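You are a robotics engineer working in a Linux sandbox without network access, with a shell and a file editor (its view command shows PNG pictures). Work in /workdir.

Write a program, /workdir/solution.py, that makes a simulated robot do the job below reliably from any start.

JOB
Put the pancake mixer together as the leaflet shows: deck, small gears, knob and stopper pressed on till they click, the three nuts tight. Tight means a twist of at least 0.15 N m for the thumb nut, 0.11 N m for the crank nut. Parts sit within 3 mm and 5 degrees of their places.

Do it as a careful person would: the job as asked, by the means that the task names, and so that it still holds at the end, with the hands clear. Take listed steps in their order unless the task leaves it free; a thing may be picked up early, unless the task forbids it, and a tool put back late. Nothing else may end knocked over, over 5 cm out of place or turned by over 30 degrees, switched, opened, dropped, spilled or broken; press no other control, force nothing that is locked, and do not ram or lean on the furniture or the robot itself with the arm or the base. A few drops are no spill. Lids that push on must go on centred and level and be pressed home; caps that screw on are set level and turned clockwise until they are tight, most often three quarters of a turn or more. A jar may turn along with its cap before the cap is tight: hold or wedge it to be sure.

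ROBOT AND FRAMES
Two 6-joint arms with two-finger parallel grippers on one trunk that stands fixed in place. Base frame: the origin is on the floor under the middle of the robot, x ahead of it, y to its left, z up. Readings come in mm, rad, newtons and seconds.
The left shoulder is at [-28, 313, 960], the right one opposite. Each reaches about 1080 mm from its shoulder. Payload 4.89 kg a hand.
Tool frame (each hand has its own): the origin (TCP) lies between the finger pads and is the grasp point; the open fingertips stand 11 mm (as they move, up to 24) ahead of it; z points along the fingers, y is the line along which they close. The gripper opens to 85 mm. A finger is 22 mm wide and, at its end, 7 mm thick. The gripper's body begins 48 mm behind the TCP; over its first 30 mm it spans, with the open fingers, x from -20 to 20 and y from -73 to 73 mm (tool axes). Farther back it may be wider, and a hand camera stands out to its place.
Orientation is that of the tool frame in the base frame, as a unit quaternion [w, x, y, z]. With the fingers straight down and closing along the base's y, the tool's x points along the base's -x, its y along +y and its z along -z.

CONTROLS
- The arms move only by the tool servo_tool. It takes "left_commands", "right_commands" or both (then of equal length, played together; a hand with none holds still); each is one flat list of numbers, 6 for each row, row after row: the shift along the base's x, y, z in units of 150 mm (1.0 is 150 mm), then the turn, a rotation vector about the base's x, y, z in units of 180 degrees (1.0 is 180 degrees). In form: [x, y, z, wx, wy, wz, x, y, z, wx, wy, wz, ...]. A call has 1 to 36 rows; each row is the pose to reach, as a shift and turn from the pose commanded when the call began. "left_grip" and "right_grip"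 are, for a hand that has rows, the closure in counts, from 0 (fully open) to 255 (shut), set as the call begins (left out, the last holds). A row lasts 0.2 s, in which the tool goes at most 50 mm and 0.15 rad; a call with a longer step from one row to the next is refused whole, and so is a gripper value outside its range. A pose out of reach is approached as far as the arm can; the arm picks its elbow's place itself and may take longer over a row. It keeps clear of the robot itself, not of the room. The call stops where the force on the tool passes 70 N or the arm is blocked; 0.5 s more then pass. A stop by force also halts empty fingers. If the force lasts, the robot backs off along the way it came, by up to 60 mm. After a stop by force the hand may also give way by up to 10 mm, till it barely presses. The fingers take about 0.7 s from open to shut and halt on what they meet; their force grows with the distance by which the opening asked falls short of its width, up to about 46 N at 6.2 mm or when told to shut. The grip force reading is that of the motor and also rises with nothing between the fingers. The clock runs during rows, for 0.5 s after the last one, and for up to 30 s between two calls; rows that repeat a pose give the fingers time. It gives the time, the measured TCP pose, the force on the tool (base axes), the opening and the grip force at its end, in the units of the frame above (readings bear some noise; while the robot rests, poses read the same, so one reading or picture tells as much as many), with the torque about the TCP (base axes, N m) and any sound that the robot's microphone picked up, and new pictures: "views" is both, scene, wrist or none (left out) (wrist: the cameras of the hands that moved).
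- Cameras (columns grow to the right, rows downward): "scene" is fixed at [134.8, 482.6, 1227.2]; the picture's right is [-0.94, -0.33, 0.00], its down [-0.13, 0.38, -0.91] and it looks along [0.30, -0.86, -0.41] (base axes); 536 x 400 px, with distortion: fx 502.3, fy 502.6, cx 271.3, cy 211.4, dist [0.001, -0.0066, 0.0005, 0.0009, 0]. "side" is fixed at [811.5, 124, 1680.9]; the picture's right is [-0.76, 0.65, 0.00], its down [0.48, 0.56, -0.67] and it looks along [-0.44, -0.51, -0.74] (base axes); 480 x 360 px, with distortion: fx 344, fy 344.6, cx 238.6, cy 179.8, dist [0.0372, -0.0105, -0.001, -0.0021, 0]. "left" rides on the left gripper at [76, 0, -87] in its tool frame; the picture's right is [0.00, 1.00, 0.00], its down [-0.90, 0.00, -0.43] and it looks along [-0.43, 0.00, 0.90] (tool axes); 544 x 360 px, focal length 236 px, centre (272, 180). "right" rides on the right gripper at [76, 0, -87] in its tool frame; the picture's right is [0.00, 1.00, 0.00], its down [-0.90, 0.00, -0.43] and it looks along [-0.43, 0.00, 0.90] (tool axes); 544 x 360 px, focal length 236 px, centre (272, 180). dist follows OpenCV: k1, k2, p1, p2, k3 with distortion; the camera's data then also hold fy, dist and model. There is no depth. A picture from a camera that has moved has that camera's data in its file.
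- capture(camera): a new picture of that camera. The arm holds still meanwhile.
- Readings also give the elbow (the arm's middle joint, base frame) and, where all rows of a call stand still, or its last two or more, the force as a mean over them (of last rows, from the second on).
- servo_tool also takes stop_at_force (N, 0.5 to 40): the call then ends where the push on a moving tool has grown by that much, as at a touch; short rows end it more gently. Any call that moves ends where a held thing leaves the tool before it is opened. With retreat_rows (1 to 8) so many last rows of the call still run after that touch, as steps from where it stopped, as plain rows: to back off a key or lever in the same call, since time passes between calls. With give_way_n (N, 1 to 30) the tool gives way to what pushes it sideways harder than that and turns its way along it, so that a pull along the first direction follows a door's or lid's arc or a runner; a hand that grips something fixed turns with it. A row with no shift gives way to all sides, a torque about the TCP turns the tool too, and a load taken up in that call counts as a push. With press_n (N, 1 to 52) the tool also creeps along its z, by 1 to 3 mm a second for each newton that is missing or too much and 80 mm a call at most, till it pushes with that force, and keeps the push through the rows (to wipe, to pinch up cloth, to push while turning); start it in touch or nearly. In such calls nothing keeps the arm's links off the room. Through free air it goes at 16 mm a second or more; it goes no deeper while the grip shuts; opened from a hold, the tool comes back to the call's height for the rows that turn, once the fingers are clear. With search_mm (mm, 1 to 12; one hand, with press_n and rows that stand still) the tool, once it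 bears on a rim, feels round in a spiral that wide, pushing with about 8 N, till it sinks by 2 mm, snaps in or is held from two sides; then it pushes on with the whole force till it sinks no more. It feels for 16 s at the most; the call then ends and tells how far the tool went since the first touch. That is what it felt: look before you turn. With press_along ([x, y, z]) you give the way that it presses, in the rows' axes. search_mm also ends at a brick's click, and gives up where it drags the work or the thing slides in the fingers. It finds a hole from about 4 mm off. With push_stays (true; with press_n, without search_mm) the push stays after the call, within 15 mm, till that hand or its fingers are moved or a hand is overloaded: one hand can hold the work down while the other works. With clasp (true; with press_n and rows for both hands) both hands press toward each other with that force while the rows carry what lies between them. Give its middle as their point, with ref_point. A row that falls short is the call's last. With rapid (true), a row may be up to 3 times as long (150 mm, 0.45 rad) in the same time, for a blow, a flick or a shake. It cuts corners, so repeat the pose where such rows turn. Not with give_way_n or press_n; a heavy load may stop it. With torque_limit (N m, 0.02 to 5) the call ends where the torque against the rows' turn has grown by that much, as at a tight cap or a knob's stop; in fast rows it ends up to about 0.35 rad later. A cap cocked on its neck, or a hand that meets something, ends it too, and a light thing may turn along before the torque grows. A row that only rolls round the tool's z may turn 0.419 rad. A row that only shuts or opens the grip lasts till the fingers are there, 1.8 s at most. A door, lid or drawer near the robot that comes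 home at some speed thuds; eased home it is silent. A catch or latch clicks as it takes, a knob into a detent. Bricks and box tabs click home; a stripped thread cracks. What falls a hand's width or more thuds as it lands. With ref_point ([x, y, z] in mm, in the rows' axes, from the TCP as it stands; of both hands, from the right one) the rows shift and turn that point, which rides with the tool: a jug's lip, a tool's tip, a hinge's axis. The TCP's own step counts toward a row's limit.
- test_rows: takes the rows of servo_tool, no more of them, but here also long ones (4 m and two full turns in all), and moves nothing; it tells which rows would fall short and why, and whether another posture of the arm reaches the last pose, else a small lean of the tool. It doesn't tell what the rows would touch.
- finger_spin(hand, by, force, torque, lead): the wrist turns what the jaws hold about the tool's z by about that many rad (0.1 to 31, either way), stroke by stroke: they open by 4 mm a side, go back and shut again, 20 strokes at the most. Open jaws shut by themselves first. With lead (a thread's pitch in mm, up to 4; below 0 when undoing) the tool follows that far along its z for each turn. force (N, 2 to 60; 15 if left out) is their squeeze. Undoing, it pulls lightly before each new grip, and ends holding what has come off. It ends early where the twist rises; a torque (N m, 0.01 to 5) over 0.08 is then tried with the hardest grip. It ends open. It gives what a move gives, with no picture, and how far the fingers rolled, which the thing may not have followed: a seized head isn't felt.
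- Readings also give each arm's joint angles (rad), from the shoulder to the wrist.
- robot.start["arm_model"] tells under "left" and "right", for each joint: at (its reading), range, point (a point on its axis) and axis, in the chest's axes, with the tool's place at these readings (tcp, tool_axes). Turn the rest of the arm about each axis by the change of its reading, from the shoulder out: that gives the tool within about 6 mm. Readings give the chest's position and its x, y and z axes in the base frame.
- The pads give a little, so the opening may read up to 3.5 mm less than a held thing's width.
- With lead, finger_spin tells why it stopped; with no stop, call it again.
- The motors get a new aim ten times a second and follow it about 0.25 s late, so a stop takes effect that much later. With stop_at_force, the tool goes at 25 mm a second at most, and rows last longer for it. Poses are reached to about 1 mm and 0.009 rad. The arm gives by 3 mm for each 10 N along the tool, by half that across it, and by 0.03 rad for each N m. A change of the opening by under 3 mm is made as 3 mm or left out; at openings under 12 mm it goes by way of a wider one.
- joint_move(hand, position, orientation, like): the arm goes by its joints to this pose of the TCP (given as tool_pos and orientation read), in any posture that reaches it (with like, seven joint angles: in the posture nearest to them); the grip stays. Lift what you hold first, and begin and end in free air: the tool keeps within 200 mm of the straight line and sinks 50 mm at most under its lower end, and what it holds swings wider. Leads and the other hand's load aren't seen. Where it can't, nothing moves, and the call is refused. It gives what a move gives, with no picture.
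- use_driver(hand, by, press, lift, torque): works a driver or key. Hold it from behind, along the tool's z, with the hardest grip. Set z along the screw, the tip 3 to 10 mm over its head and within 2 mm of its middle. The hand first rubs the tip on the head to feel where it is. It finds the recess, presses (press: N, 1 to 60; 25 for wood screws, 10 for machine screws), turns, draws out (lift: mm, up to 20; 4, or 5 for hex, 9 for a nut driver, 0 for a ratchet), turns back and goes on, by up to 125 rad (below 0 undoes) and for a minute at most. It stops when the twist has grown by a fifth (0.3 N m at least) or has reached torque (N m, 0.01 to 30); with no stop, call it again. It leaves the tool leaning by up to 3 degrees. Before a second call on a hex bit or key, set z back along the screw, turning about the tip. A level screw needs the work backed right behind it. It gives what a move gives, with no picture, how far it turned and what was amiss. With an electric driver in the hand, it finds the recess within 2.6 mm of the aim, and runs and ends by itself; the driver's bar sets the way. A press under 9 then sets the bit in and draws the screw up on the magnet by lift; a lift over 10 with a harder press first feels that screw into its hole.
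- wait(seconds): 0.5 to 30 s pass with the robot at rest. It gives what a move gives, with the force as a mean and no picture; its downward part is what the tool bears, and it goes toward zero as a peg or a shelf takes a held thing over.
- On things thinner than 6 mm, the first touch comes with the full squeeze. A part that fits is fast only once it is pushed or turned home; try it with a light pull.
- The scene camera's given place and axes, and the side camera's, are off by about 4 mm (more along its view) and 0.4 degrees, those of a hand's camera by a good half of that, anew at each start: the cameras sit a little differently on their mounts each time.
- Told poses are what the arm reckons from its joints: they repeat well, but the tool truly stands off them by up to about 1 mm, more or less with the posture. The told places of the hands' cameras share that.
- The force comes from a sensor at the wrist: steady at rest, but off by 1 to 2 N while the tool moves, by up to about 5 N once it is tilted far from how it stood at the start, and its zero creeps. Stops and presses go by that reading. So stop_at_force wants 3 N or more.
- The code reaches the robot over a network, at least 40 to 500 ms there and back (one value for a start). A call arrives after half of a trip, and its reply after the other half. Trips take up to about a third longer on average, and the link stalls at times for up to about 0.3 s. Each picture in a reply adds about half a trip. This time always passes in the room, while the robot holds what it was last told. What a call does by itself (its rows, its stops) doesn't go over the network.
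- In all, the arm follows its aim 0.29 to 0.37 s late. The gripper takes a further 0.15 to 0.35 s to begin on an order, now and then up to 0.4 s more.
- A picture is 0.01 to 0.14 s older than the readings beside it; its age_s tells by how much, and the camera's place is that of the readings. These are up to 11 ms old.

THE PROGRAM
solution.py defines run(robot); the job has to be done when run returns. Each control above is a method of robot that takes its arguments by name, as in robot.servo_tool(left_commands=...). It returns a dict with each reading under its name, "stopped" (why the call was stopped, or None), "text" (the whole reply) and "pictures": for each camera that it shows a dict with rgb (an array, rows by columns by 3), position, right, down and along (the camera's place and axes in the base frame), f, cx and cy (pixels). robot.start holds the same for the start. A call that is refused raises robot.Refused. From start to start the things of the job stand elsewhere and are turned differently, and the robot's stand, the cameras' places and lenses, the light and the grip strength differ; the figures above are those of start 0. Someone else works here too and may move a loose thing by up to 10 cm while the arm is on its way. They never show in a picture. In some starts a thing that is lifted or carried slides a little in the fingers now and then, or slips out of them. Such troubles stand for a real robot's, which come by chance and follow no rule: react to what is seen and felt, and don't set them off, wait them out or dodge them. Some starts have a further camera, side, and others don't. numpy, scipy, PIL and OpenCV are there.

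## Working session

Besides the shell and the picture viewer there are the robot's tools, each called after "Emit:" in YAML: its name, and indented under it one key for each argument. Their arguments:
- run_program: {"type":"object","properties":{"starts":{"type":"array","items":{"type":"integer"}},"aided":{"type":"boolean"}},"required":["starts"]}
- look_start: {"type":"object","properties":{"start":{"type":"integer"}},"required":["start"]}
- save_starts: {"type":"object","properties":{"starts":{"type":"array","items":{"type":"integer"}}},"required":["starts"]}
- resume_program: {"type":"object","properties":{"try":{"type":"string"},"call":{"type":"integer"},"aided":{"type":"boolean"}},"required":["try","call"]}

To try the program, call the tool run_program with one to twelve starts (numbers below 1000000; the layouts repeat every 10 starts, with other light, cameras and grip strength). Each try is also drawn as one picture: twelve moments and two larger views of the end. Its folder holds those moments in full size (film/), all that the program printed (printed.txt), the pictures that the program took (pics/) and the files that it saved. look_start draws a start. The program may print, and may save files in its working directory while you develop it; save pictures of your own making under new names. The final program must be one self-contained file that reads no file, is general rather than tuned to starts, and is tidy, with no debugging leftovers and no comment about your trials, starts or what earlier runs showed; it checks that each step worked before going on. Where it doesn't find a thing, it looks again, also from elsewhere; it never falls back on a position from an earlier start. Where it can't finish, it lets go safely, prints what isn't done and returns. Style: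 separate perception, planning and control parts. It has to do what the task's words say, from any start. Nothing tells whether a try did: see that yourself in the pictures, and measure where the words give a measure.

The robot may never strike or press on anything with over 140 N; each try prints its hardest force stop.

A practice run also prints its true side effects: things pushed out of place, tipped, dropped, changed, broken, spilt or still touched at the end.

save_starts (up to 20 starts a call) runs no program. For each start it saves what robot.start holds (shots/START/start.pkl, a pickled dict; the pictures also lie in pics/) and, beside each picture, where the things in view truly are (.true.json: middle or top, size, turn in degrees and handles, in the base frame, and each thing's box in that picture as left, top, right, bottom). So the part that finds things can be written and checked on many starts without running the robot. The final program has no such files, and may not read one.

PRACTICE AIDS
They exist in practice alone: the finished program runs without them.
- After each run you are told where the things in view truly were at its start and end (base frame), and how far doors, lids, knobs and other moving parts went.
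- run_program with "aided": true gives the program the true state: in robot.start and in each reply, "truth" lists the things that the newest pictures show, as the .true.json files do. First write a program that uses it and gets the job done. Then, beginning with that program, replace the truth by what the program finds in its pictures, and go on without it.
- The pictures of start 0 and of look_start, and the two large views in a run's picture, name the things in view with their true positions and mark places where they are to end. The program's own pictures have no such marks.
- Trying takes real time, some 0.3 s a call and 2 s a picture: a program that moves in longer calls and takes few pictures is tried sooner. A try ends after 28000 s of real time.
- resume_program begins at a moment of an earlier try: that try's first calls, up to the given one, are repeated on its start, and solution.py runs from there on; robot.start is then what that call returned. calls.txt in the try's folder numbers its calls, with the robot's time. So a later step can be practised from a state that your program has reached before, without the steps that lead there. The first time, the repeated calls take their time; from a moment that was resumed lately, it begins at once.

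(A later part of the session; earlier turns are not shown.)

Emit:
run_program:
  starts: [122,127,128,129,131]

```text
start 122: the program ran to its end; ended at 1597 s after 534 calls; force stops 0; side effects: none; picture: runs/028_start122/film.png
truly, at the start (base frame, mm): mixer bowl middle [528.0, -470.0, 792.0], turned -166.0 degrees; wire beater middle [672.0, -833.0, 756.0], turned -89.0 degrees; wire beater middle [551.0, -955.0, 756.0], turned -5.0 degrees; large gear wheel middle [363.0, -284.0, 769.0], turned 55.0 degrees; gear cover middle [402.0, -732.0, 767.0], turned -86.0 degrees; crank arm middle [442.0, -920.0, 758.0], turned 2.0 degrees; gear deck middle [560.0, -136.0, 785.0], turned -93.0 degrees; small gear middle [447.0, -262.0, 755.0], turned -92.0 degrees; small gear middle [382.0, -83.0, 751.0], turned -96.0 degrees; thumb nut middle [605.0, -737.0, 757.0], turned -92.0 degrees; thumb nut middle [472.0, -736.0, 757.0], turned 62.0 degrees; crank nut middle [545.0, -718.0, 757.0], turned 41.0 degrees; crank knob middle [503.0, -639.0, 764.0], turned -57.0 degrees; filler stopper middle [512.0, -262.0, 760.0], turned -4.0 degrees; plastic board middle [483.0, -767.0, 762.0], turned -86.0 degrees; plastic board middle [512.0, -155.0, 744.0], turned -96.0 degrees
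truly, at the end (base frame, mm): mixer bowl middle [528.0, -470.0, 792.0], turned -165.0 degrees; wire beater middle [672.0, -833.0, 756.0], turned -89.0 degrees; wire beater middle [551.0, -955.0, 756.0], turned -5.0 degrees; large gear wheel middle [363.0, -284.0, 769.0], turned 55.0 degrees; gear cover middle [402.0, -732.0, 767.0], turned -86.0 degrees; crank arm middle [442.0, -920.0, 758.0], turned 2.0 degrees; gear deck middle [528.0, -470.0, 876.0], turned -114.0 degrees; small gear middle [447.0, -262.0, 755.0], turned -92.0 degrees; small gear middle [382.0, -83.0, 751.0], turned -96.0 degrees; thumb nut middle [605.0, -737.0, 757.0], turned -92.0 degrees; thumb nut middle [472.0, -736.0, 757.0], turned 62.0 degrees; crank nut middle [545.0, -718.0, 757.0], turned 41.0 degrees; crank knob middle [503.0, -639.0, 764.0], turned -57.0 degrees; filler stopper middle [512.0, -262.0, 760.0], turned -4.0 degrees; plastic board middle [483.0, -767.0, 762.0], turned -86.0 degrees; leaflet middle [803.0, -498.0, 873.0], turned -96.0 degrees
Trying again: the deck has slipped out of the fingers.
Trying again: the mixer was not found.
Trying again: the mixer was not found.
Trying again: the mixer was not found.
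Trying again: the mixer was not found.
Trying again: the mixer was not found.
Trying again: the mixer was not found.
Trying again: the mixer was not found.
Trying again: the mixer was not found.
Trying again: the mixer was not found.
Trying again: the mixer was not found.
Trying again: the mixer was not found.
Giving up: the deck could not be fitted. Not done: deck, stopper, beater, beater, small gear, small gear, large gear, cover, thumb nut, thumb nut, crank arm, crank nut, knob.

start 127: the program ran to its end; ended at 1563 s after 711 calls; force stops 0; side effects: none; picture: runs/028_start127/film.png
truly, at the start (base frame, mm): mixer bowl middle [412.0, -462.0, 792.0], turned 132.0 degrees; wire beater middle [482.0, -644.0, 802.0], turned 128.0 degrees; wire beater middle [565.0, -703.0, 802.0], turned 91.0 degrees; large gear wheel middle [315.0, -261.0, 774.0], turned -102.0 degrees; gear cover middle [375.0, -731.0, 767.0], turned -86.0 degrees; crank arm middle [477.0, -815.0, 763.0], turned -86.0 degrees; gear deck middle [499.0, -80.0, 785.0], turned 31.0 degrees; small gear middle [309.0, -192.0, 751.0], turned 0.0 degrees; small gear middle [421.0, -274.0, 755.0], turned 72.0 degrees; thumb nut middle [555.0, -799.0, 757.0], turned -133.0 degrees; thumb nut middle [436.0, -892.0, 757.0], turned -51.0 degrees; crank nut middle [338.0, -912.0, 754.0], turned -8.0 degrees; crank knob middle [462.0, -715.0, 764.0], turned 102.0 degrees; filler stopper middle [526.0, -270.0, 760.0], turned 162.0 degrees; plastic board middle [444.0, -166.0, 744.0], turned -93.0 degrees; plastic board middle [456.0, -766.0, 762.0], turned -86.0 degrees
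truly, at the end (base frame, mm): mixer bowl middle [437.0, -454.0, 792.0], turned 102.0 degrees; wire beater middle [433.0, -495.0, 815.0], turned 109.0 degrees; wire beater middle [440.0, -412.0, 815.0], turned 71.0 degrees; large gear wheel middle [437.0, -454.0, 875.0], turned -172.0 degrees; gear cover middle [437.0, -453.0, 868.0], turned -94.0 degrees; crank arm middle [463.0, -456.0, 902.0], turned -5.0 degrees; gear deck middle [437.0, -454.0, 874.0], turned -94.0 degrees; small gear middle [440.0, -412.0, 864.0], turned -139.0 degrees; small gear middle [433.0, -495.0, 864.0], turned 11.0 degrees; thumb nut middle [432.0, -523.0, 883.0], turned 179.0 degrees; thumb nut middle [442.0, -384.0, 883.0], turned -12.0 degrees; crank nut middle [437.0, -454.0, 909.0], turned 118.0 degrees; crank knob middle [493.0, -458.0, 914.0], turned 128.0 degrees; filler stopper middle [377.0, -449.0, 855.0], turned 99.0 degrees; leaflet middle [732.0, -493.0, 873.0], turned -81.0 degrees; plastic board middle [444.0, -166.0, 744.0], turned -93.0 degrees
The deck is in place.
The stopper is in place.
The beater is in place.
The beater is in place.
The small gear is in place.
The small gear is in place.
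The large gear is in place.
The cover is in place.
The thumb nut is in place.
The thumb nut is in place.
The crank arm is in place.
The crank nut is in place.
The knob is in place.
The mixer is put together.

start 128: the program ran to its end; ended at 1460 s after 668 calls; force stops 0; side effects: none; picture: runs/028_start128/film.png
truly, at the start (base frame, mm): mixer bowl middle [484.0, -484.0, 792.0], turned 97.0 degrees; wire beater middle [599.0, -692.0, 802.0], turned -97.0 degrees; wire beater middle [489.0, -844.0, 802.0], turned -86.0 degrees; large gear wheel middle [424.0, -290.0, 774.0], turned 160.0 degrees; gear cover middle [425.0, -733.0, 767.0], turned -97.0 degrees; crank arm middle [511.0, -913.0, 763.0], turned 167.0 degrees; gear deck middle [532.0, -111.0, 785.0], turned -159.0 degrees; small gear middle [496.0, -280.0, 755.0], turned 100.0 degrees; small gear middle [335.0, -142.0, 746.0], turned 38.0 degrees; thumb nut middle [512.0, -771.0, 757.0], turned 26.0 degrees; thumb nut middle [594.0, -895.0, 757.0], turned -169.0 degrees; crank nut middle [366.0, -891.0, 757.0], turned -163.0 degrees; crank knob middle [544.0, -822.0, 764.0], turned 25.0 degrees; filler stopper middle [593.0, -342.0, 756.0], turned -177.0 degrees; plastic board middle [483.0, -191.0, 744.0], turned -93.0 degrees; leaflet middle [800.0, -448.0, 873.0], turned -86.0 degrees
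truly, at the end (base frame, mm): mixer bowl middle [500.0, -469.0, 792.0], turned 77.0 degrees; wire beater middle [494.0, -428.0, 815.0], turned -103.0 degrees; wire beater middle [507.0, -510.0, 815.0], turned -77.0 degrees; large gear wheel middle [501.0, -469.0, 875.0], turned 112.0 degrees; gear cover middle [500.0, -468.0, 868.0], turned -80.0 degrees; crank arm middle [475.0, -473.0, 902.0], turned -171.0 degrees; gear deck middle [500.0, -469.0, 874.0], turned 99.0 degrees; small gear middle [494.0, -428.0, 864.0], turned 9.0 degrees; small gear middle [507.0, -510.0, 864.0], turned -36.0 degrees; thumb nut middle [489.0, -400.0, 883.0], turned 35.0 degrees; thumb nut middle [511.0, -538.0, 883.0], turned -179.0 degrees; crank nut middle [500.0, -469.0, 909.0], turned -77.0 degrees; crank knob middle [445.0, -477.0, 914.0], turned 38.0 degrees; filler stopper middle [559.0, -459.0, 855.0], turned -111.0 degrees; leaflet middle [800.0, -448.0, 873.0], turned -86.0 degrees; plastic board middle [483.0, -191.0, 744.0], turned -93.0 degrees
The deck is in place.
The stopper is in place.
The beater is in place.
The beater is in place.
The small gear is in place.
The small gear is in place.
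The large gear is in place.
The cover is in place.
The thumb nut is in place.
The thumb nut is in place.
The crank arm is in place.
The crank nut is in place.
The knob is in place.
The mixer is put together.

start 129: the program ran to its end; ended at 1785 s after 745 calls; force stops 0; side effects: none; picture: runs/028_start129/film.png
truly, at the start (base frame, mm): mixer bowl middle [726.0, -105.0, 792.0], turned -31.0 degrees; wire beater middle [948.0, -408.0, 802.0], turned -79.0 degrees; wire beater middle [995.0, -173.0, 793.0], turned 85.0 degrees; large gear wheel middle [704.0, 119.0, 769.0], turned 154.0 degrees; gear cover middle [813.0, -320.0, 767.0], turned 108.0 degrees; crank arm middle [1076.0, -327.0, 763.0], turned 124.0 degrees; gear deck middle [484.0, 211.0, 785.0], turned -149.0 degrees; small gear middle [348.0, 84.0, 751.0], turned -114.0 degrees; small gear middle [601.0, 16.0, 755.0], turned -124.0 degrees; thumb nut middle [937.0, -482.0, 757.0], turned -117.0 degrees; thumb nut middle [969.0, -287.0, 757.0], turned -14.0 degrees; crank nut middle [1017.0, -393.0, 757.0], turned -40.0 degrees; crank knob middle [901.0, -441.0, 764.0], turned 19.0 degrees; filler stopper middle [496.0, 16.0, 760.0], turned -166.0 degrees; plastic board middle [523.0, 98.0, 744.0], turned -45.0 degrees; leaflet middle [894.0, 136.0, 873.0], turned -46.0 degrees
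truly, at the end (base frame, mm): mixer bowl middle [729.0, -93.0, 792.0], turned -44.0 degrees; wire beater middle [766.0, -112.0, 815.0], turned -59.0 degrees; wire beater middle [692.0, -74.0, 815.0], turned 57.0 degrees; large gear wheel middle [729.0, -93.0, 875.0], turned 121.0 degrees; gear cover middle [729.0, -93.0, 868.0], turned 153.0 degrees; crank arm middle [717.0, -116.0, 902.0], turned -117.0 degrees; gear deck middle [729.0, -93.0, 874.0], turned 153.0 degrees; small gear middle [766.0, -112.0, 864.0], turned -162.0 degrees; small gear middle [692.0, -74.0, 864.0], turned -147.0 degrees; thumb nut middle [791.0, -125.0, 883.0], turned -112.0 degrees; thumb nut middle [667.0, -61.0, 883.0], turned -55.0 degrees; crank nut middle [729.0, -93.0, 909.0], turned 25.0 degrees; crank knob middle [704.0, -143.0, 914.0], turned 61.0 degrees; filler stopper middle [756.0, -40.0, 855.0], turned 167.0 degrees; leaflet middle [894.0, 136.0, 873.0], turned -46.0 degrees; plastic board middle [926.0, -305.0, 762.0], turned -45.0 degrees
The deck is in place.
The stopper is in place.
The beater is in place.
The beater is in place.
The small gear is in place.
The small gear is in place.
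The large gear is in place.
The cover is in place.
The thumb nut is in place.
The thumb nut is in place.
The crank arm is in place.
The crank nut is in place.
The knob is in place.
The mixer is put together.

start 131: the program ran to its end; ended at 1726 s after 776 calls; force stops 0; side effects: none; picture: runs/028_start131/film.png
truly, at the start (base frame, mm): mixer bowl middle [467.0, -539.0, 792.0], turned 174.0 degrees; wire beater middle [336.0, -728.0, 802.0], turned -97.0 degrees; wire beater middle [529.0, -795.0, 802.0], turned -90.0 degrees; large gear wheel middle [322.0, -330.0, 774.0], turned -145.0 degrees; gear cover middle [356.0, -875.0, 767.0], turned -77.0 degrees; crank arm middle [508.0, -943.0, 763.0], turned -64.0 degrees; gear deck middle [510.0, -129.0, 785.0], turned 61.0 degrees; small gear middle [424.0, -298.0, 755.0], turned 149.0 degrees; small gear middle [356.0, -177.0, 755.0], turned -99.0 degrees; thumb nut middle [556.0, -704.0, 757.0], turned -6.0 degrees; thumb nut middle [382.0, -686.0, 757.0], turned 97.0 degrees; crank nut middle [573.0, -859.0, 753.0], turned 160.0 degrees; crank knob middle [588.0, -906.0, 752.0], turned -84.0 degrees; filler stopper middle [497.0, -279.0, 760.0], turned -133.0 degrees; plastic board middle [446.0, -232.0, 744.0], turned -99.0 degrees; plastic board middle [439.0, -820.0, 762.0], turned -90.0 degrees
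truly, at the end (base frame, mm): mixer bowl middle [467.0, -540.0, 792.0], turned 170.0 degrees; wire beater middle [440.0, -571.0, 815.0], turned -145.0 degrees; large gear wheel middle [467.0, -540.0, 875.0], turned -125.0 degrees; gear cover middle [467.0, -539.0, 868.0], turned -131.0 degrees; crank arm middle [448.0, -523.0, 902.0], turned 138.0 degrees; gear deck middle [467.0, -540.0, 874.0], turned 49.0 degrees; small gear middle [493.0, -509.0, 864.0], turned -163.0 degrees; small gear middle [440.0, -571.0, 864.0], turned 139.0 degrees; thumb nut middle [512.0, -487.0, 883.0], turned -112.0 degrees; thumb nut middle [421.0, -593.0, 883.0], turned 86.0 degrees; crank nut middle [467.0, -540.0, 909.0], turned 121.0 degrees; crank knob middle [426.0, -503.0, 914.0], turned -70.0 degrees; filler stopper middle [512.0, -579.0, 855.0], turned -174.0 degrees; leaflet middle [740.0, -531.0, 873.0], turned -89.0 degrees; plastic board middle [446.0, -232.0, 744.0], turned -99.0 degrees; plastic board middle [439.0, -820.0, 762.0], turned -90.0 degrees
The deck is in place.
The stopper is in place.
The beater is in place.
The beater is in place.
The small gear is in place.
The small gear is in place.
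The large gear is in place.
The cover is in place.
The thumb nut is in place.
The thumb nut is in place.
Trying again: the crank arm has slid in the fingers.
The crank arm is in place.
The crank nut is in place.
The knob is in place.
The mixer is put together.
```

```bash
cd /workdir && ls runs/028_start122 && head -60 runs/028_start122/calls.txt | cut -c1-220 && ls runs/028_start122/pics | head -60
```

```text
calls.txt
film
film.png
pics
printed.txt
solution.py
1 7.1 s servo_tool
2 8.6 s servo_tool
3 11.4 s servo_tool
4 12.6 s servo_tool
5 15.2 s servo_tool
6 16.4 s servo_tool
7 19.0 s servo_tool
8 20.2 s servo_tool
9 22.8 s servo_tool
10 24.0 s servo_tool
11 26.6 s servo_tool
12 27.8 s servo_tool
13 30.5 s servo_tool
14 31.7 s servo_tool
15 34.4 s servo_tool
16 35.5 s servo_tool
17 38.1 s servo_tool
18 39.2 s servo_tool
19 42.1 s servo_tool
20 43.2 s servo_tool
21 52.8 s servo_tool
22 55.3 s servo_tool
23 56.5 s servo_tool
24 59.5 s servo_tool
25 60.8 s servo_tool
26 63.7 s servo_tool
27 64.8 s servo_tool
28 67.7 s servo_tool
29 68.8 s servo_tool
30 72.4 s servo_tool
31 73.7 s servo_tool
32 75.9 s servo_tool
33 77.1 s servo_tool
34 80.8 s servo_tool
35 82.0 s servo_tool
36 89.2 s servo_tool
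37 90.3 s servo_tool
38 92.7 s servo_tool
39 93.9 s servo_tool
40 96.3 s servo_tool
41 97.6 s servo_tool
42 99.6 s servo_tool
43 100.8 s servo_tool
44 104.8 s servo_tool
45 106.0 s servo_tool
46 108.1 s servo_tool
47 109.3 s servo_tool
48 111.4 s servo_tool
49 112.6 s servo_tool
50 114.8 s servo_tool
51 116.0 s servo_tool
52 145.3 s servo_tool
53 146.4 s servo_tool
54 150.5 s servo_tool
55 151.7 s servo_tool
56 157.4 s servo_tool
57 158.6 s servo_tool
58 162.2 s servo_tool
59 163.4 s servo_tool
60 169.0 s servo_tool
000_left.json
000_left.png
000_right.json
000_right.png
000_scene.json
000_scene.png
000_side.json
000_side.png
005_right.json
005_right.png
008_right.json
008_right.png
011_right.json
011_right.png
013_right.json
013_right.png
016_right.json
016_right.png
019_right.json
019_right.png
021_right.json
021_right.png
024_right.json
024_right.png
027_right.json
027_right.png
031_right.json
031_right.png
034_right.json
034_right.png
036_right.json
036_right.png
039_right.json
039_right.png
042_right.json
042_right.png
044_right.json
044_right.png
047_right.json
047_right.png
050_right.json
050_right.png
052_right.json
052_right.png
055_right.json
055_right.png
057_right.json
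057_right.png
060_right.json
060_right.png
062_right.json
062_right.png
065_right.json
065_right.png
067_right.json
067_right.png
070_right.json
070_right.png
072_right.json
072_right.png
```

View /workdir/runs/028_start122/film.png

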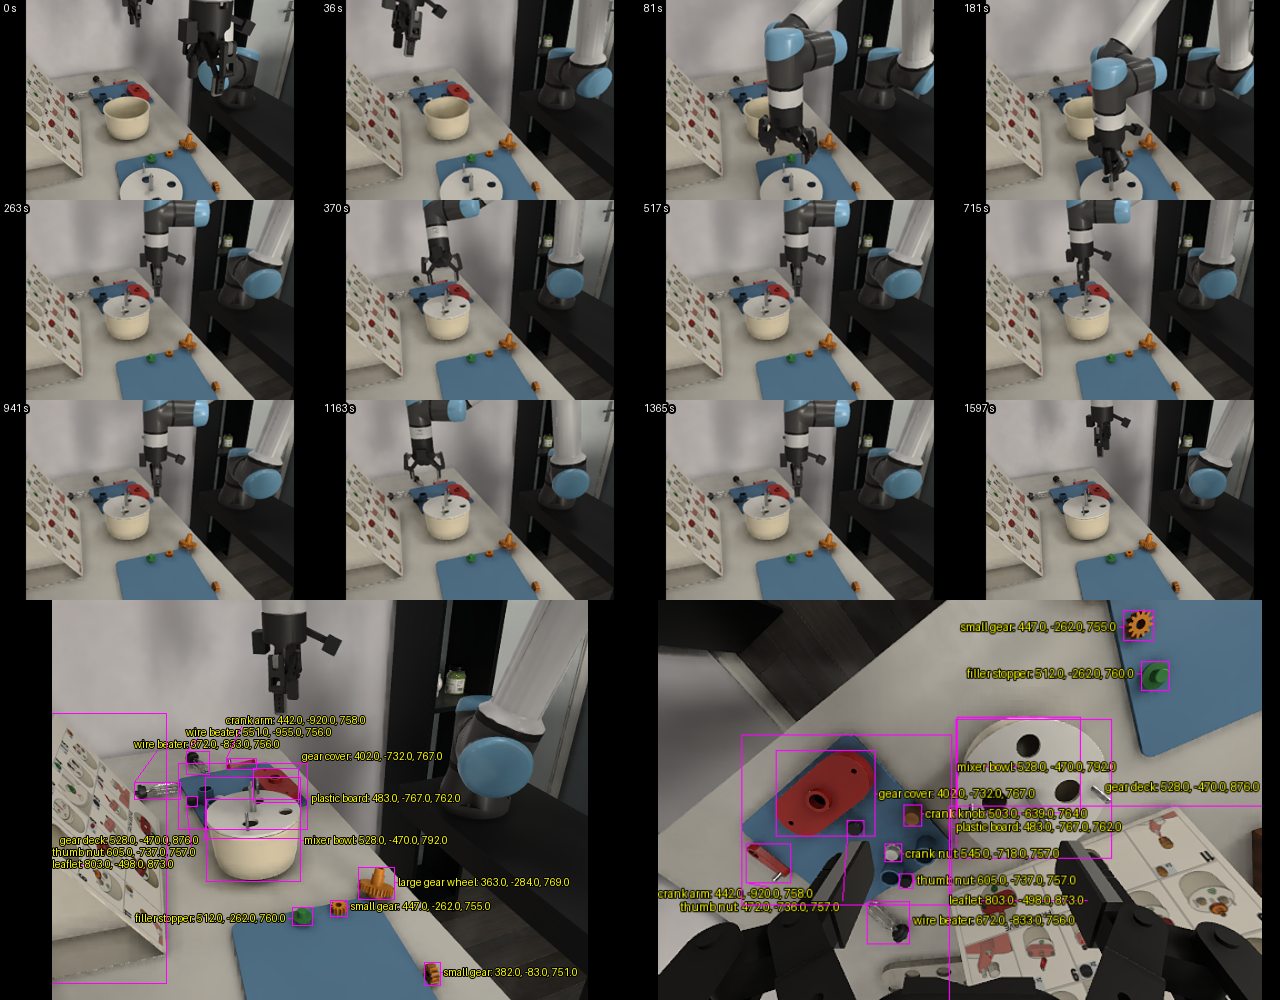

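```bash
cd /workdir && cat src/70_job.py
```

```text
# ======================================================================================
# The job
# ======================================================================================


class Job:
    """Works through the steps.

    `begun` holds the parts that are on the mixer, `secured` the steps whose part has clicked or is tight.
    """
    GOES = 12

    def __init__(self, robot):
        self.arm, self.scene = Arm(robot), Scene()
        self.planner = Planner(self.arm.kinematics, self.scene)
        self.grasps, self.lookout = GraspPlanner(self.planner, self.arm.meets_itself), Lookout(self.arm, self.planner)
        self.hand = Hand(self.lookout)
        self.begun, self.secured, self.done = {}, set(), []

    def seat(self, step):
        return self.scene.of(step.on, True)[0].pose @ step.seat

    def goals(self, step):
        """The poses in which the part may sit. The deck is put on with its studs roughly along the row of boards."""
        goals = [self.seat(step) @ level((0, 0, 0), yaw) for yaw in step.yaws]
        if step.kind is DECK:
            goals = [goal for goal in goals if abs(wrap(yaw_of(goal) - yaw_of(self.scene.row), np.pi)) < rad(35)]
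        return goals

    def nearest_goal(self, step, placed):
        return min(self.goals(step), key=lambda goal: np.linalg.norm(turn_between(goal, placed)))

    def view_seat(self, step):
        """Looks at the mixer where the part goes."""
        lookout, focus = self.lookout, apply(self.seat(step), (0, 0, min(step.kind.shape.core[2], step.entry + 4)))
        if step.kind is DECK and step in self.begun:
            lookout.assembly_views = lookout.views_around(focus, 220, 3)
        else:
            lookout.view_assembly(focus)
        if step.on is CRANK:
            lookout.find_crank(lookout.assembly_views)

    def set_crank(self, step):
        """Turns the crank, by its pin or its knob, till it points away from the stopper."""
        crank, deck = self.scene.of(CRANK, True)[0], self.lookout.base()
        for _ in range(4):
            askew = wrap(yaw_of(deck.pose) + CRANK_BEARING - yaw_of(crank.pose))
            if abs(askew) < rad(2):
                return
            handle, by = self.begun.get(step, crank), np.clip(askew, -1.6, 1.6)
            goal = twisted(handle.pose, deck.pose[:3, 3], np.r_[0, 0, 0, by * EZ])
            transfer = self.grasps.transfer(handle, pin_grasps() if handle is crank else fitting_grasps(KNOB), [goal])
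            if transfer is None:
                raise Trouble("there is no room to turn the crank")
            self.hand.swing(handle, transfer, deck.pose[:3, 3], by)
            self.view_seat(step)
        raise Trouble("the crank does not stay where it is turned")

    def plan_fitting(self, thing, step, start):
        """How to take the part from a pose straight to its seat, or None."""
        transfer = None
        if tilt_of(start) < STANDING or step.kind in (DECK, COVER):
            transfer = self.grasps.transfer(thing, fitting_grasps(step.kind), self.goals(step), start)
        if transfer is None and step.kind is BEATER:
            goals = [shifted(goal, 7 * EZ) for goal in self.goals(step)]
            transfer = self.grasps.transfer(thing, all_grasps(BEATER), goals, start)
            if transfer:
                transfer.goal = shifted(transfer.goal, -7 * EZ)
        return transfer

    def plan_standing(self, thing, step, start):
        """How to take the part from a pose and stand it up on a board, or None."""
        goals = [] if thing.kind is BEATER else self.grasps.standing_places(thing)
        if thing.shape.period > 1:
            goals = [goal for goal in goals if self.plan_fitting(thing, step, goal)]
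        return self.grasps.transfer(thing, all_grasps(thing.kind), goals, start) if goals else None

    def plan_laying(self, thing, step):
        """How to lay the part down anew, if possible so that it can then be fitted or stood up; or None."""
        goals, plans = self.grasps.lying_places(thing), []
        while goals and (transfer := self.grasps.transfer(thing, all_grasps(thing.kind), goals)):
            lying = shifted(transfer.goal, -3 * EZ)
            if self.plan_fitting(thing, step, lying) or self.plan_standing(thing, step, lying):
                return transfer
            goals = [goal for goal in goals if goal is not transfer.goal]
            plans.append(transfer)
        return plans[0] if plans else None

    def plan_shifting(self, thing, step):
        """How to bring a part that cannot be fitted as it lies into a better pose."""
        transfer = self.plan_standing(thing, step, thing.pose)
        if transfer is None and thing.kind is SMALL_GEAR and tilt_of(thing.pose) > rad(70):
            thing.pose = turned_over(thing)
            transfer = self.plan_standing(thing, step, thing.pose)
        transfer = transfer or self.plan_laying(thing, step)
        if transfer is None:
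            raise Trouble(f"there is no room to take hold of the {thing.kind.name}")
        return transfer

    def bring(self, thing, transfer, step):
        """Takes the part to just above its seat; returns the seat as it is seen from there."""
        hand, lookout = self.hand, self.lookout
        turned = inverse(self.seat(step)) @ transfer.goal
        hand.take(thing, transfer)
        top = max(other.pose[2, 3] + other.shape.height for other in self.scene.assembly())
        views, slide = list(lookout.assembly_views), 0.0
        aloft = top + 14 + hand.load.slack - self.seat(step)[2, 3]
        for move, height in ((hand.carry, aloft), (hand.sink, step.entry + 6)):
            move(shifted(self.seat(step) @ turned, height * EZ))
            views.append(lookout.look())
            slide += hand.follow_slide(views[-1])
            if slide > 4 and step.kind is not BEATER:
                raise Trouble(f"the {step.kind.name} has slid in the fingers")
            if step.kind is not DECK and not lookout.follow_assembly(views, [hand.thing]):
                raise Trouble("the mixer is no longer where it was seen")
        return self.seat(step) @ turned

    def fix(self, placed, step):
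        """Lowers the held part into its seat, presses or screws it home, and lets go."""
        hand, arm = self.hand, self.arm
        arm.sounds.clear()
        self.lookout.assembly_views = []
        hand.lower_into(placed, step)
        if hand.screw(placed, step) if step.twist else arm.clicked():
            self.secured.add(step)
        height = max(hand.height_over(placed), 0)
        self.begun[step] = hand.let_go(fitted=True)
        self.begun[step].pose = shifted(placed, height * EZ)

    def finish(self, step):
        """Has another go at a part that is on its seat but not home."""
        thing, seat = self.begun[step], self.seat(step)
        if step.clicks and (thing.pose - seat)[2, 3] < step.caught:
            self.arm.sounds.clear()
            self.lookout.assembly_views = []
            self.hand.push(self.grasps.pushing_pose(thing), (25, 38, 52))
            if self.arm.clicked() or (thing.pose - seat)[2, 3] < 0.8:
                self.secured.add(step)
            return
        transfer = self.grasps.transfer(thing, fitting_grasps(step.kind), [])
        if transfer is None:
            raise Trouble(f"there is no room to take hold of the {step.kind.name} again")
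        self.hand.take(thing, transfer)
        del self.begun[step]
        self.fix(self.nearest_goal(step, thing.pose), step)

    def find_dropped(self, step):
        """Takes note of a part that has dropped out of the fingers right onto its seat."""
        scene, dropped = self.scene, self.hand.dropped[step.kind]
        thing = Thing(step.kind, self.nearest_goal(step, dropped.pose), fitted=True)
        if self.lookout.find_on_seat(thing, self.lookout.assembly_views, 0.36):
            doubles = [other for other in scene.of(step.kind, False) if other.distance(thing.place) < 3]
            scene.things = scene.but(*doubles) + [thing]
            self.begun[step] = thing

    def check(self, step):
        """Looks at the part's seat; returns whether it is home there. One that is off it counts as loose again."""
        lookout = self.lookout
        if not lookout.assembly_views or step.on is CRANK:
            self.view_seat(step)
        if step not in self.begun and step.kind in self.hand.dropped:
            self.find_dropped(step)
        if step not in self.begun:
            return False
        thing = self.begun[step]
        there = lookout.find_on_seat(thing, lookout.assembly_views, 0.25)
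        off = inverse(self.seat(step)) @ thing.pose
        aside, height, tilt = np.hypot(*off[:2, 3]), off[2, 3], tilt_of(off)
        askew = min(abs(wrap(yaw_of(off) - yaw)) for yaw in step.yaws) if step.kind is COVER else 0.0
        if not there or aside > 5 or tilt > rad(15):
            thing.fitted = False
            del self.begun[step]
            self.secured.discard(step)
            self.view_seat(step)
            return False
        if step.clicks or step.twist:
            return step in self.secured and height < 2.5
        return height < 2.2 + 15 * tilt and tilt < rad(9 if step.kind is CRANK else 4.5) and askew < rad(3.5)

    def advance(self, step):
        """One go at bringing the part nearer to home."""
        if step in self.begun:
            return self.finish(step)
        if step.on is CRANK:
            self.set_crank(step)
        near = self.hand.dropped[step.kind].place if step.kind in self.hand.dropped else self.seat(step)[:3, 3]
        thing = self.lookout.locate(step.kind, near)
        transfer = self.plan_fitting(thing, step, thing.pose)
        if transfer:
            return self.fix(self.bring(thing, transfer, step), step)
        transfer = self.plan_shifting(thing, step)
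        self.hand.take(thing, transfer)
        self.hand.put_down(transfer.goal)

    def conclude(self, step):
        """What is left to do once the part is home."""
        thing = self.begun[step]
        if step.kind is DECK:
            thing.pose = levelled(thing, self.seat(step)[2, 3]).pose
            self.scene.of(BOWL)[0].pose[:2, 3] = thing.pose[:2, 3]
        if step.on is CRANK:
            self.set_crank(step)
        self.done.append(step)
        print(f"The {step.kind.name} is in place.")

    def do(self, step):
        goes = self.GOES
        while goes > 0:
            goes -= 1
            try:
                if self.check(step):
                    return self.conclude(step)
                if goes:
                    self.advance(step)
            except Trouble as trouble:
                print(f"Trying again: {trouble}.")
                self.hand.put_back()
                self.lookout.assembly_views = []
                goes -= 3 * isinstance(trouble, Lost)
        raise Trouble(f"the {step.kind.name} could not be fitted")

    def run(self):
        """Does the job. Whatever goes wrong, the hand ends empty and clear of the table."""
        try:
            self.scene.idle_arm = self.arm.park_left()
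            self.lookout.take_stock()
            for step in STEPS:
                self.do(step)
            print("The mixer is put together.")
        except Exception as error:
            left = ", ".join(step.kind.name for step in STEPS if step not in self.done)
            print(f"Giving up: {error}. Not done: {left}.")
        with contextlib.suppress(Trouble):
            self.hand.put_back()
            self.arm.move(self.planner.raised(self.arm.tool, TABLE + 300))


def run(robot):
    Job(robot).run()
```

```bash
cd /workdir && cat src/62_eyes.py
```

```text
# ======================================================================================
# Control: looking around
# ======================================================================================

SURE, LIKELY, PLAUSIBLE, POSSIBLE = 0.75, 0.58, 0.48, 0.4


class Lookout:
    """Takes the camera to where it sees well, and keeps the scene up to date."""

    def __init__(self, arm, planner):
        self.arm, self.planner, self.scene = arm, planner, planner.scene
        self.white, self.backdrop, self.assembly_views = None, None, []

    def travel(self, goal, load=None, grip=None):
        """Goes to a pose by a clear route."""
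        openings = [self.arm.opening] + ([grip] if grip is not None and abs(grip - self.arm.opening) > 3 else [])
        legs = self.planner.route(self.arm.tool, goal, openings, load)
        stopped = self.arm.follow(legs, grip=grip) if legs else None
        if stopped:
            raise Trouble(f"a move was cut short: {stopped}")

    def look(self):
        view = self.arm.look()
        return self.backdrop.mark(paint(view, self.white)) if self.backdrop else view

    def views_around(self, target, distance, count, **how):
        views = []
        for tool in self.planner.viewpoints(self.arm.camera.mount, self.arm.tool, target, distance, count, **how):
            with contextlib.suppress(Trouble):
                self.travel(tool, grip=OPEN)
                views.append(self.look())
        return views

    def overview(self, place, spread=60):
        """Four views of the surroundings of a place."""
        corners = [np.r_[place[:2], TABLE + 15] + self.scene.row[:3, :2] @ corner * spread
                   for corner in ((-1, -1), (-1, 1), (1, 1), (1, -1))]
        views = [view for corner in corners for view in self.views_around(corner, 290, 1)]
        return views if len(views) > 1 else self.survey()

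    def sweep(self, radius, lean, roll, bearings):
        """Views from high up, on an arc around the arm's shoulder."""
        kinematics, views = self.arm.kinematics, []
        for bearing in rad(bearings):
            position = np.r_[(kinematics.base + radius * heading(bearing))[:2], TABLE + 390]
            self.travel(kinematics.tool(position, np.sin(lean) * heading(bearing) - np.cos(lean) * EZ, roll), grip=OPEN)
            views.append(self.look())
        return views

    def survey(self):
        return self.sweep(400, 0.0, -0.3, (-50, -15, 20, 55)) + self.sweep(620, 0.25, -0.2, (55, 33, 11, -11, -33))

    def find_furniture(self):
        """Finds the boards, the bowl and the leaflet."""
        arm, scene = self.arm, self.scene
        arm.move(self.planner.raised(arm.tool, TABLE + 390), grip=OPEN)
        views = self.survey()
        self.white = white_of(views)
        boards = find_boards([paint(view, self.white) for view in views])
        if len(boards) < 2:
            views += [paint(view, self.white) for view in self.sweep(520, 0.5, -0.2, (-45, -20, 5, 30, 55))]
            boards = find_boards(views)
        if len(boards) < 2:
            raise Trouble("the two boards were not found")
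        bowl = find_bowl(views, boards)
        bowl.fitted = True
        scene.things = boards + [bowl]
        scene.row = row_frame(boards, bowl, arm.kinematics.base)
        scene.leaflet, scene.wall = find_leaflet(views, scene.row), find_wall(views, scene.row)
        self.backdrop = Backdrop(views, scene.row, scene.leaflet)
        return [self.backdrop.mark(view) for view in views]

    def calibrate(self, views):
        """Finds the deck, and from views of it how the camera sits on the hand."""
        camera = self.arm.camera
        for _ in range(4):
            for guess, _ in self.candidates(DECK, views, self.scene.row[:3, 3], 700, least=0.15)[:1]:
                views = self.views_around(guess.place, 250, 7, leans=(0, 0.45))
                deck, _ = recognise(DECK, guess.place, views, self.scene.things, self.floors())
                if deck and len(views) > 4:
                    deck = camera.calibrate(deck, views)
                    qualities = [edge_quality(deck, [view]) for view in views]
                    if min(qualities) > max(0.55 * max(qualities), 0.3):
                        self.scene.things.append(deck)
                        return views
            camera.mount = NOMINAL_MOUNT
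            views = [view for board in self.scene.of(BOARD) for view in self.overview(board.place, 80)]
        raise Trouble("the deck was not found")

    def take_stock(self):
        """Finds all that is on the table. A part that does not show now is sought again when its turn comes."""
        scene = self.scene
        views = self.find_furniture()
        views += self.calibrate(views)
        for view in views:
            view.camera = view.tool @ self.arm.camera.mount
        for board in sorted(scene.of(BOARD), key=lambda board: np.linalg.norm(board.place - self.arm.tool[:3, 3])):
            views += self.overview(board.place)
        for board in scene.of(BOARD):
            board.pose = refine(board, views, reaches=(3, 2), prior=UPRIGHT).pose
        scene.leaflet = refine_leaflet(scene.leaflet, views)
        scene.things += find_cups(views, scene.of(BOARD))
        for kind in LARGEST_FIRST[1:]:
            for _ in range(kind.count):
                scene.things += [thing for thing, _ in self.candidates(kind, views, scene.row[:3, 3], 700)[:1]]
        scene.unexplored = 0.0

    def floors(self):
        """The heights on which a loose part may stand."""
        tops = ((DECK, 12), (COVER, 24.7))
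        on_mixer = [thing.pose[2, 3] + top for kind, top in tops for thing in self.scene.of(kind, True)]
        return [TABLE, BOARD_TOP] + on_mixer

    def candidates(self, kind, views, around, reach, known=None, least=POSSIBLE):
        """The finds of such a part within reach of a place that are not yet known, each with its merit, best first."""
        known, finds = self.scene.things if known is None else known, []
        if len(views) < 2:
            return finds
        sheet = top_view(3 if reach > 150 else 2, around, (reach + 60, reach + 60))
        cells = sheet.everywhere()
        allowed = self.scene.may_hold_parts(cells) & (np.linalg.norm(cells[..., :2] - around[:2], axis=-1) < reach)
        floors = self.floors()
        for place in likely_places(kind, views, known, sheet, allowed, [TABLE + 5] + floors[2:], 5):
            if all(other.distance(place) > 2 for other in known if other.kind not in (BOARD, BOWL)):
                finds.append(recognise(kind, place, views, known, floors))
                if finds[-1][1] > SURE:
                    break
        return sorted((find for find in finds if find[1] > least), key=lambda find: -find[1])

    def inspect(self, thing):
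        """Takes a close look at a loose part and puts its pose right; returns whether it is there."""
        scene = self.scene
        for _ in range(3):
            views = self.views_around(thing.place, 150 + 1.1 * thing.shape.radius, 3, skip=[thing])
            if len(views) > 1 and is_missing(thing, views[-1:], scene.but(thing)):
                views = views[-1:] + self.views_around(thing.place, 250, 2, skip=[thing])
            self.track_neighbours(thing, views)
            found, merit = recognise(thing.kind, thing.place, views, scene.but(thing), self.floors())
            if merit < LIKELY:
                nearby = self.candidates(thing.kind, views, thing.place, 130, scene.but(thing))
                found, merit = max(nearby + [(found, merit)], key=lambda find: find[1])
            if POSSIBLE / 2 < merit < LIKELY:
                views = self.views_around(found.place, 170 + 1.1 * thing.shape.radius, 4, leans=(0.2, 0.55),
                                          skip=[thing])
                again = recognise(thing.kind, found.place, views, scene.but(thing), self.floors())
                found, merit = max(again, (found, merit), key=lambda find: find[1])
            if merit < PLAUSIBLE:
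                return False
            moved, thing.pose = np.linalg.norm(found.place - thing.place), found.pose
            if moved < 25:
                return True
        return False

    def track_neighbours(self, thing, views):
        """Follows up loose parts near this one that are no longer where they were."""
        for other in self.scene.but(thing):
            known = self.scene.but(other)
            loose = other.kind in LARGEST_FIRST and not other.fitted
            if loose and np.linalg.norm(other.place - thing.place) < 200 and is_missing(other, views, known):
                for found, merit in self.candidates(other.kind, views, other.place, 130, known)[:1]:
                    other.pose = found.pose if merit > LIKELY else other.pose

    def locate(self, kind, near):
        """A loose part of the kind with a good pose. It is sought where it was seen, near a place, then everywhere."""
        scene = self.scene
        for thing in sorted(scene.of(kind, False), key=lambda thing: np.linalg.norm(thing.place - near)):
            if self.inspect(thing):
                return thing
            scene.things.remove(thing)
            near = thing.place
        views = []
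        for place, reach in ((near, 220), *((board.place, 300) for board in scene.of(BOARD)), (None, 750)):
            views += self.survey() if place is None else self.overview(place, 80)
            around, least = (scene.row[:3, 3], POSSIBLE / 2) if place is None else (place, POSSIBLE)
            for thing, _ in self.candidates(kind, views, around, reach, least=least)[:3]:
                scene.things.append(thing)
                if self.inspect(thing):
                    return thing
                scene.things.remove(thing)
        raise Lost(f"no {kind.name} was found")

    def is_still_there(self, thing):
        view, known = self.look(), self.scene.but(thing)
        others = [other for other in known if other.kind is not BOARD and other.distance(thing.place) < 90]
        again = refine(thing, [view], others, prior=stiffness(np.eye(3), (3, 3, 0.1), (0.002, 0.002, 0.05)))
        needed = 0.4 if is_missing(thing, [view], known) else 0.12
        return np.linalg.norm(again.place - thing.place) < 3 and edge_quality(again, [view], others) > needed

    def base(self):
        """The thing by whose edges the mixer's place is known."""
        return (self.scene.of(DECK, True) or self.scene.of(BOWL))[0]

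    def mixer(self):
        """All that is fitted together, as one thing at the pose of its base."""
        base = self.base()
        parts = [thing for thing in self.scene.assembly() if thing.kind not in (BOWL, DECK)]
        return Thing(replace(base.kind, shape=Compound([base] + parts, (base.kind, STOPPER, COVER))), base.pose)

    def follow_assembly(self, views, screens=(), turn_by=0, needed=0.22):
        """Moves the mixer to where the views show it; returns whether the newest of them shows it as well as needed.

        With turn_by it is sought farther off, and turned by up to so many degrees.
        """
        mixer = self.mixer()
        starts = [mixer]
        if turn_by:
            rough = refine(mixer, views, screens, (12, 8, 5), SLIDING).pose
            turned = [Thing(mixer.kind, rough @ level((0, 0, 0), yaw))
                      for yaw in rad(np.arange(-turn_by, turn_by + 1, 3))]
            starts += sorted(turned, key=lambda thing: -edge_quality(thing, views, screens))[:2]
        fits = [refine(start, views, screens, (4, 3, 2), SLIDING) for start in starts]
        found = max(fits, key=lambda fit: edge_quality(fit, views, screens))
        fine = edge_quality(found, views[-1:], screens) > needed
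        if fine:
            self.scene.move_assembly(self.base(), found.pose)
        return fine

    def view_assembly(self, focus):
        """Takes views of the mixer around a point on it, and puts its place right by them."""
        scene = self.scene
        for needed in (0.28, 0.25, 0.22):
            base, bowl = self.base(), scene.of(BOWL)[0]
            on_base = apply(inverse(base.pose), focus)
            views = self.views_around(focus, 200, 3, skip=[bowl])
            if len(views) > 1 and (self.follow_assembly(views, (), 15, 0.4)
                                   or self.follow_assembly(views, (), 87, needed)):
                self.assembly_views = views
                return
            views = self.overview(bowl.place)
            shift = (find_rim(views, bowl.place) - bowl.place) * (1, 1, 0)
            scene.move_assembly(base, shifted(base.pose, shift))
            self.follow_assembly(views, (), 180)
            focus = apply(base.pose, on_base)
        raise Trouble("the mixer was not found")

    def find_on_seat(self, thing, views, needed):
        """Puts the pose of a part on the mixer right; returns whether its edges show as well as needed."""
        others = [other for other in self.scene.assembly() if other is not thing and other.kind is not BOWL]
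        prior = stiffness(np.eye(3), (3, 3, 5), (0.08, 0.08, 0.3))
        fits = [with_best_phase(Thing(thing.kind, shifted(thing.pose, up * EZ)), views, others,
                                reaches=(4, 3, 2), prior=prior) for up in (0, 4, -4)]
        best = max(fits, key=lambda fit: edge_quality(fit, views, others))
        there = edge_quality(best, views, others) > needed
        if there:
            thing.pose = best.pose
        return there

    def find_crank(self, views):
        """Puts the pose of the crank right, which turns freely round the post; its knob goes with it."""
        crank, knobs = self.scene.of(CRANK, True)[0], self.scene.of(KNOB, True)
        others = [other for other in self.scene.assembly() if other.kind not in (BOWL, CRANK, KNOB)]
        turned = [Thing(CRANK, self.base().pose @ level((0, 0, 0), yaw) @ CRANK_UNDER_NUT)
                  for yaw in rad(np.arange(0, 360, 3))]
        prior = stiffness(np.eye(3), (0.3, 0.3, 0.3), (0.005, 0.005, 0.2))
        fits = [refine(guess, views, others + riding_on(guess, crank, knobs), (3, 2), prior, np.zeros(3))
                for guess in sorted(turned, key=lambda guess: -edge_quality(guess, views, others))[:4]]
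        best = max(fits, key=lambda fit: edge_quality(fit, views, others + riding_on(fit, crank, knobs)))
        if edge_quality(best, views, others + riding_on(best, crank, knobs)) < 0.25:
            raise Trouble("the crank arm was not made out")
        for knob, moved in zip(knobs, riding_on(best, crank, knobs)):
            knob.pose = moved.pose
        crank.pose = best.pose

    def look_in_hand(self, load):
        """Puts the pose of a part right that has just been gripped, and notes how it looks."""
        view = self.look()
        prior = stiffness(view.tool[:3, :3], (0.3, 0.1, 0.1), (0.002, 0.003, 0.02))
        found = refine(load.at(view.tool), [view], (), (4, 3, 2), prior, load.pinched)
        load.held, load.tracing = inverse(view.tool) @ found.pose, Tracing(found, view)
```

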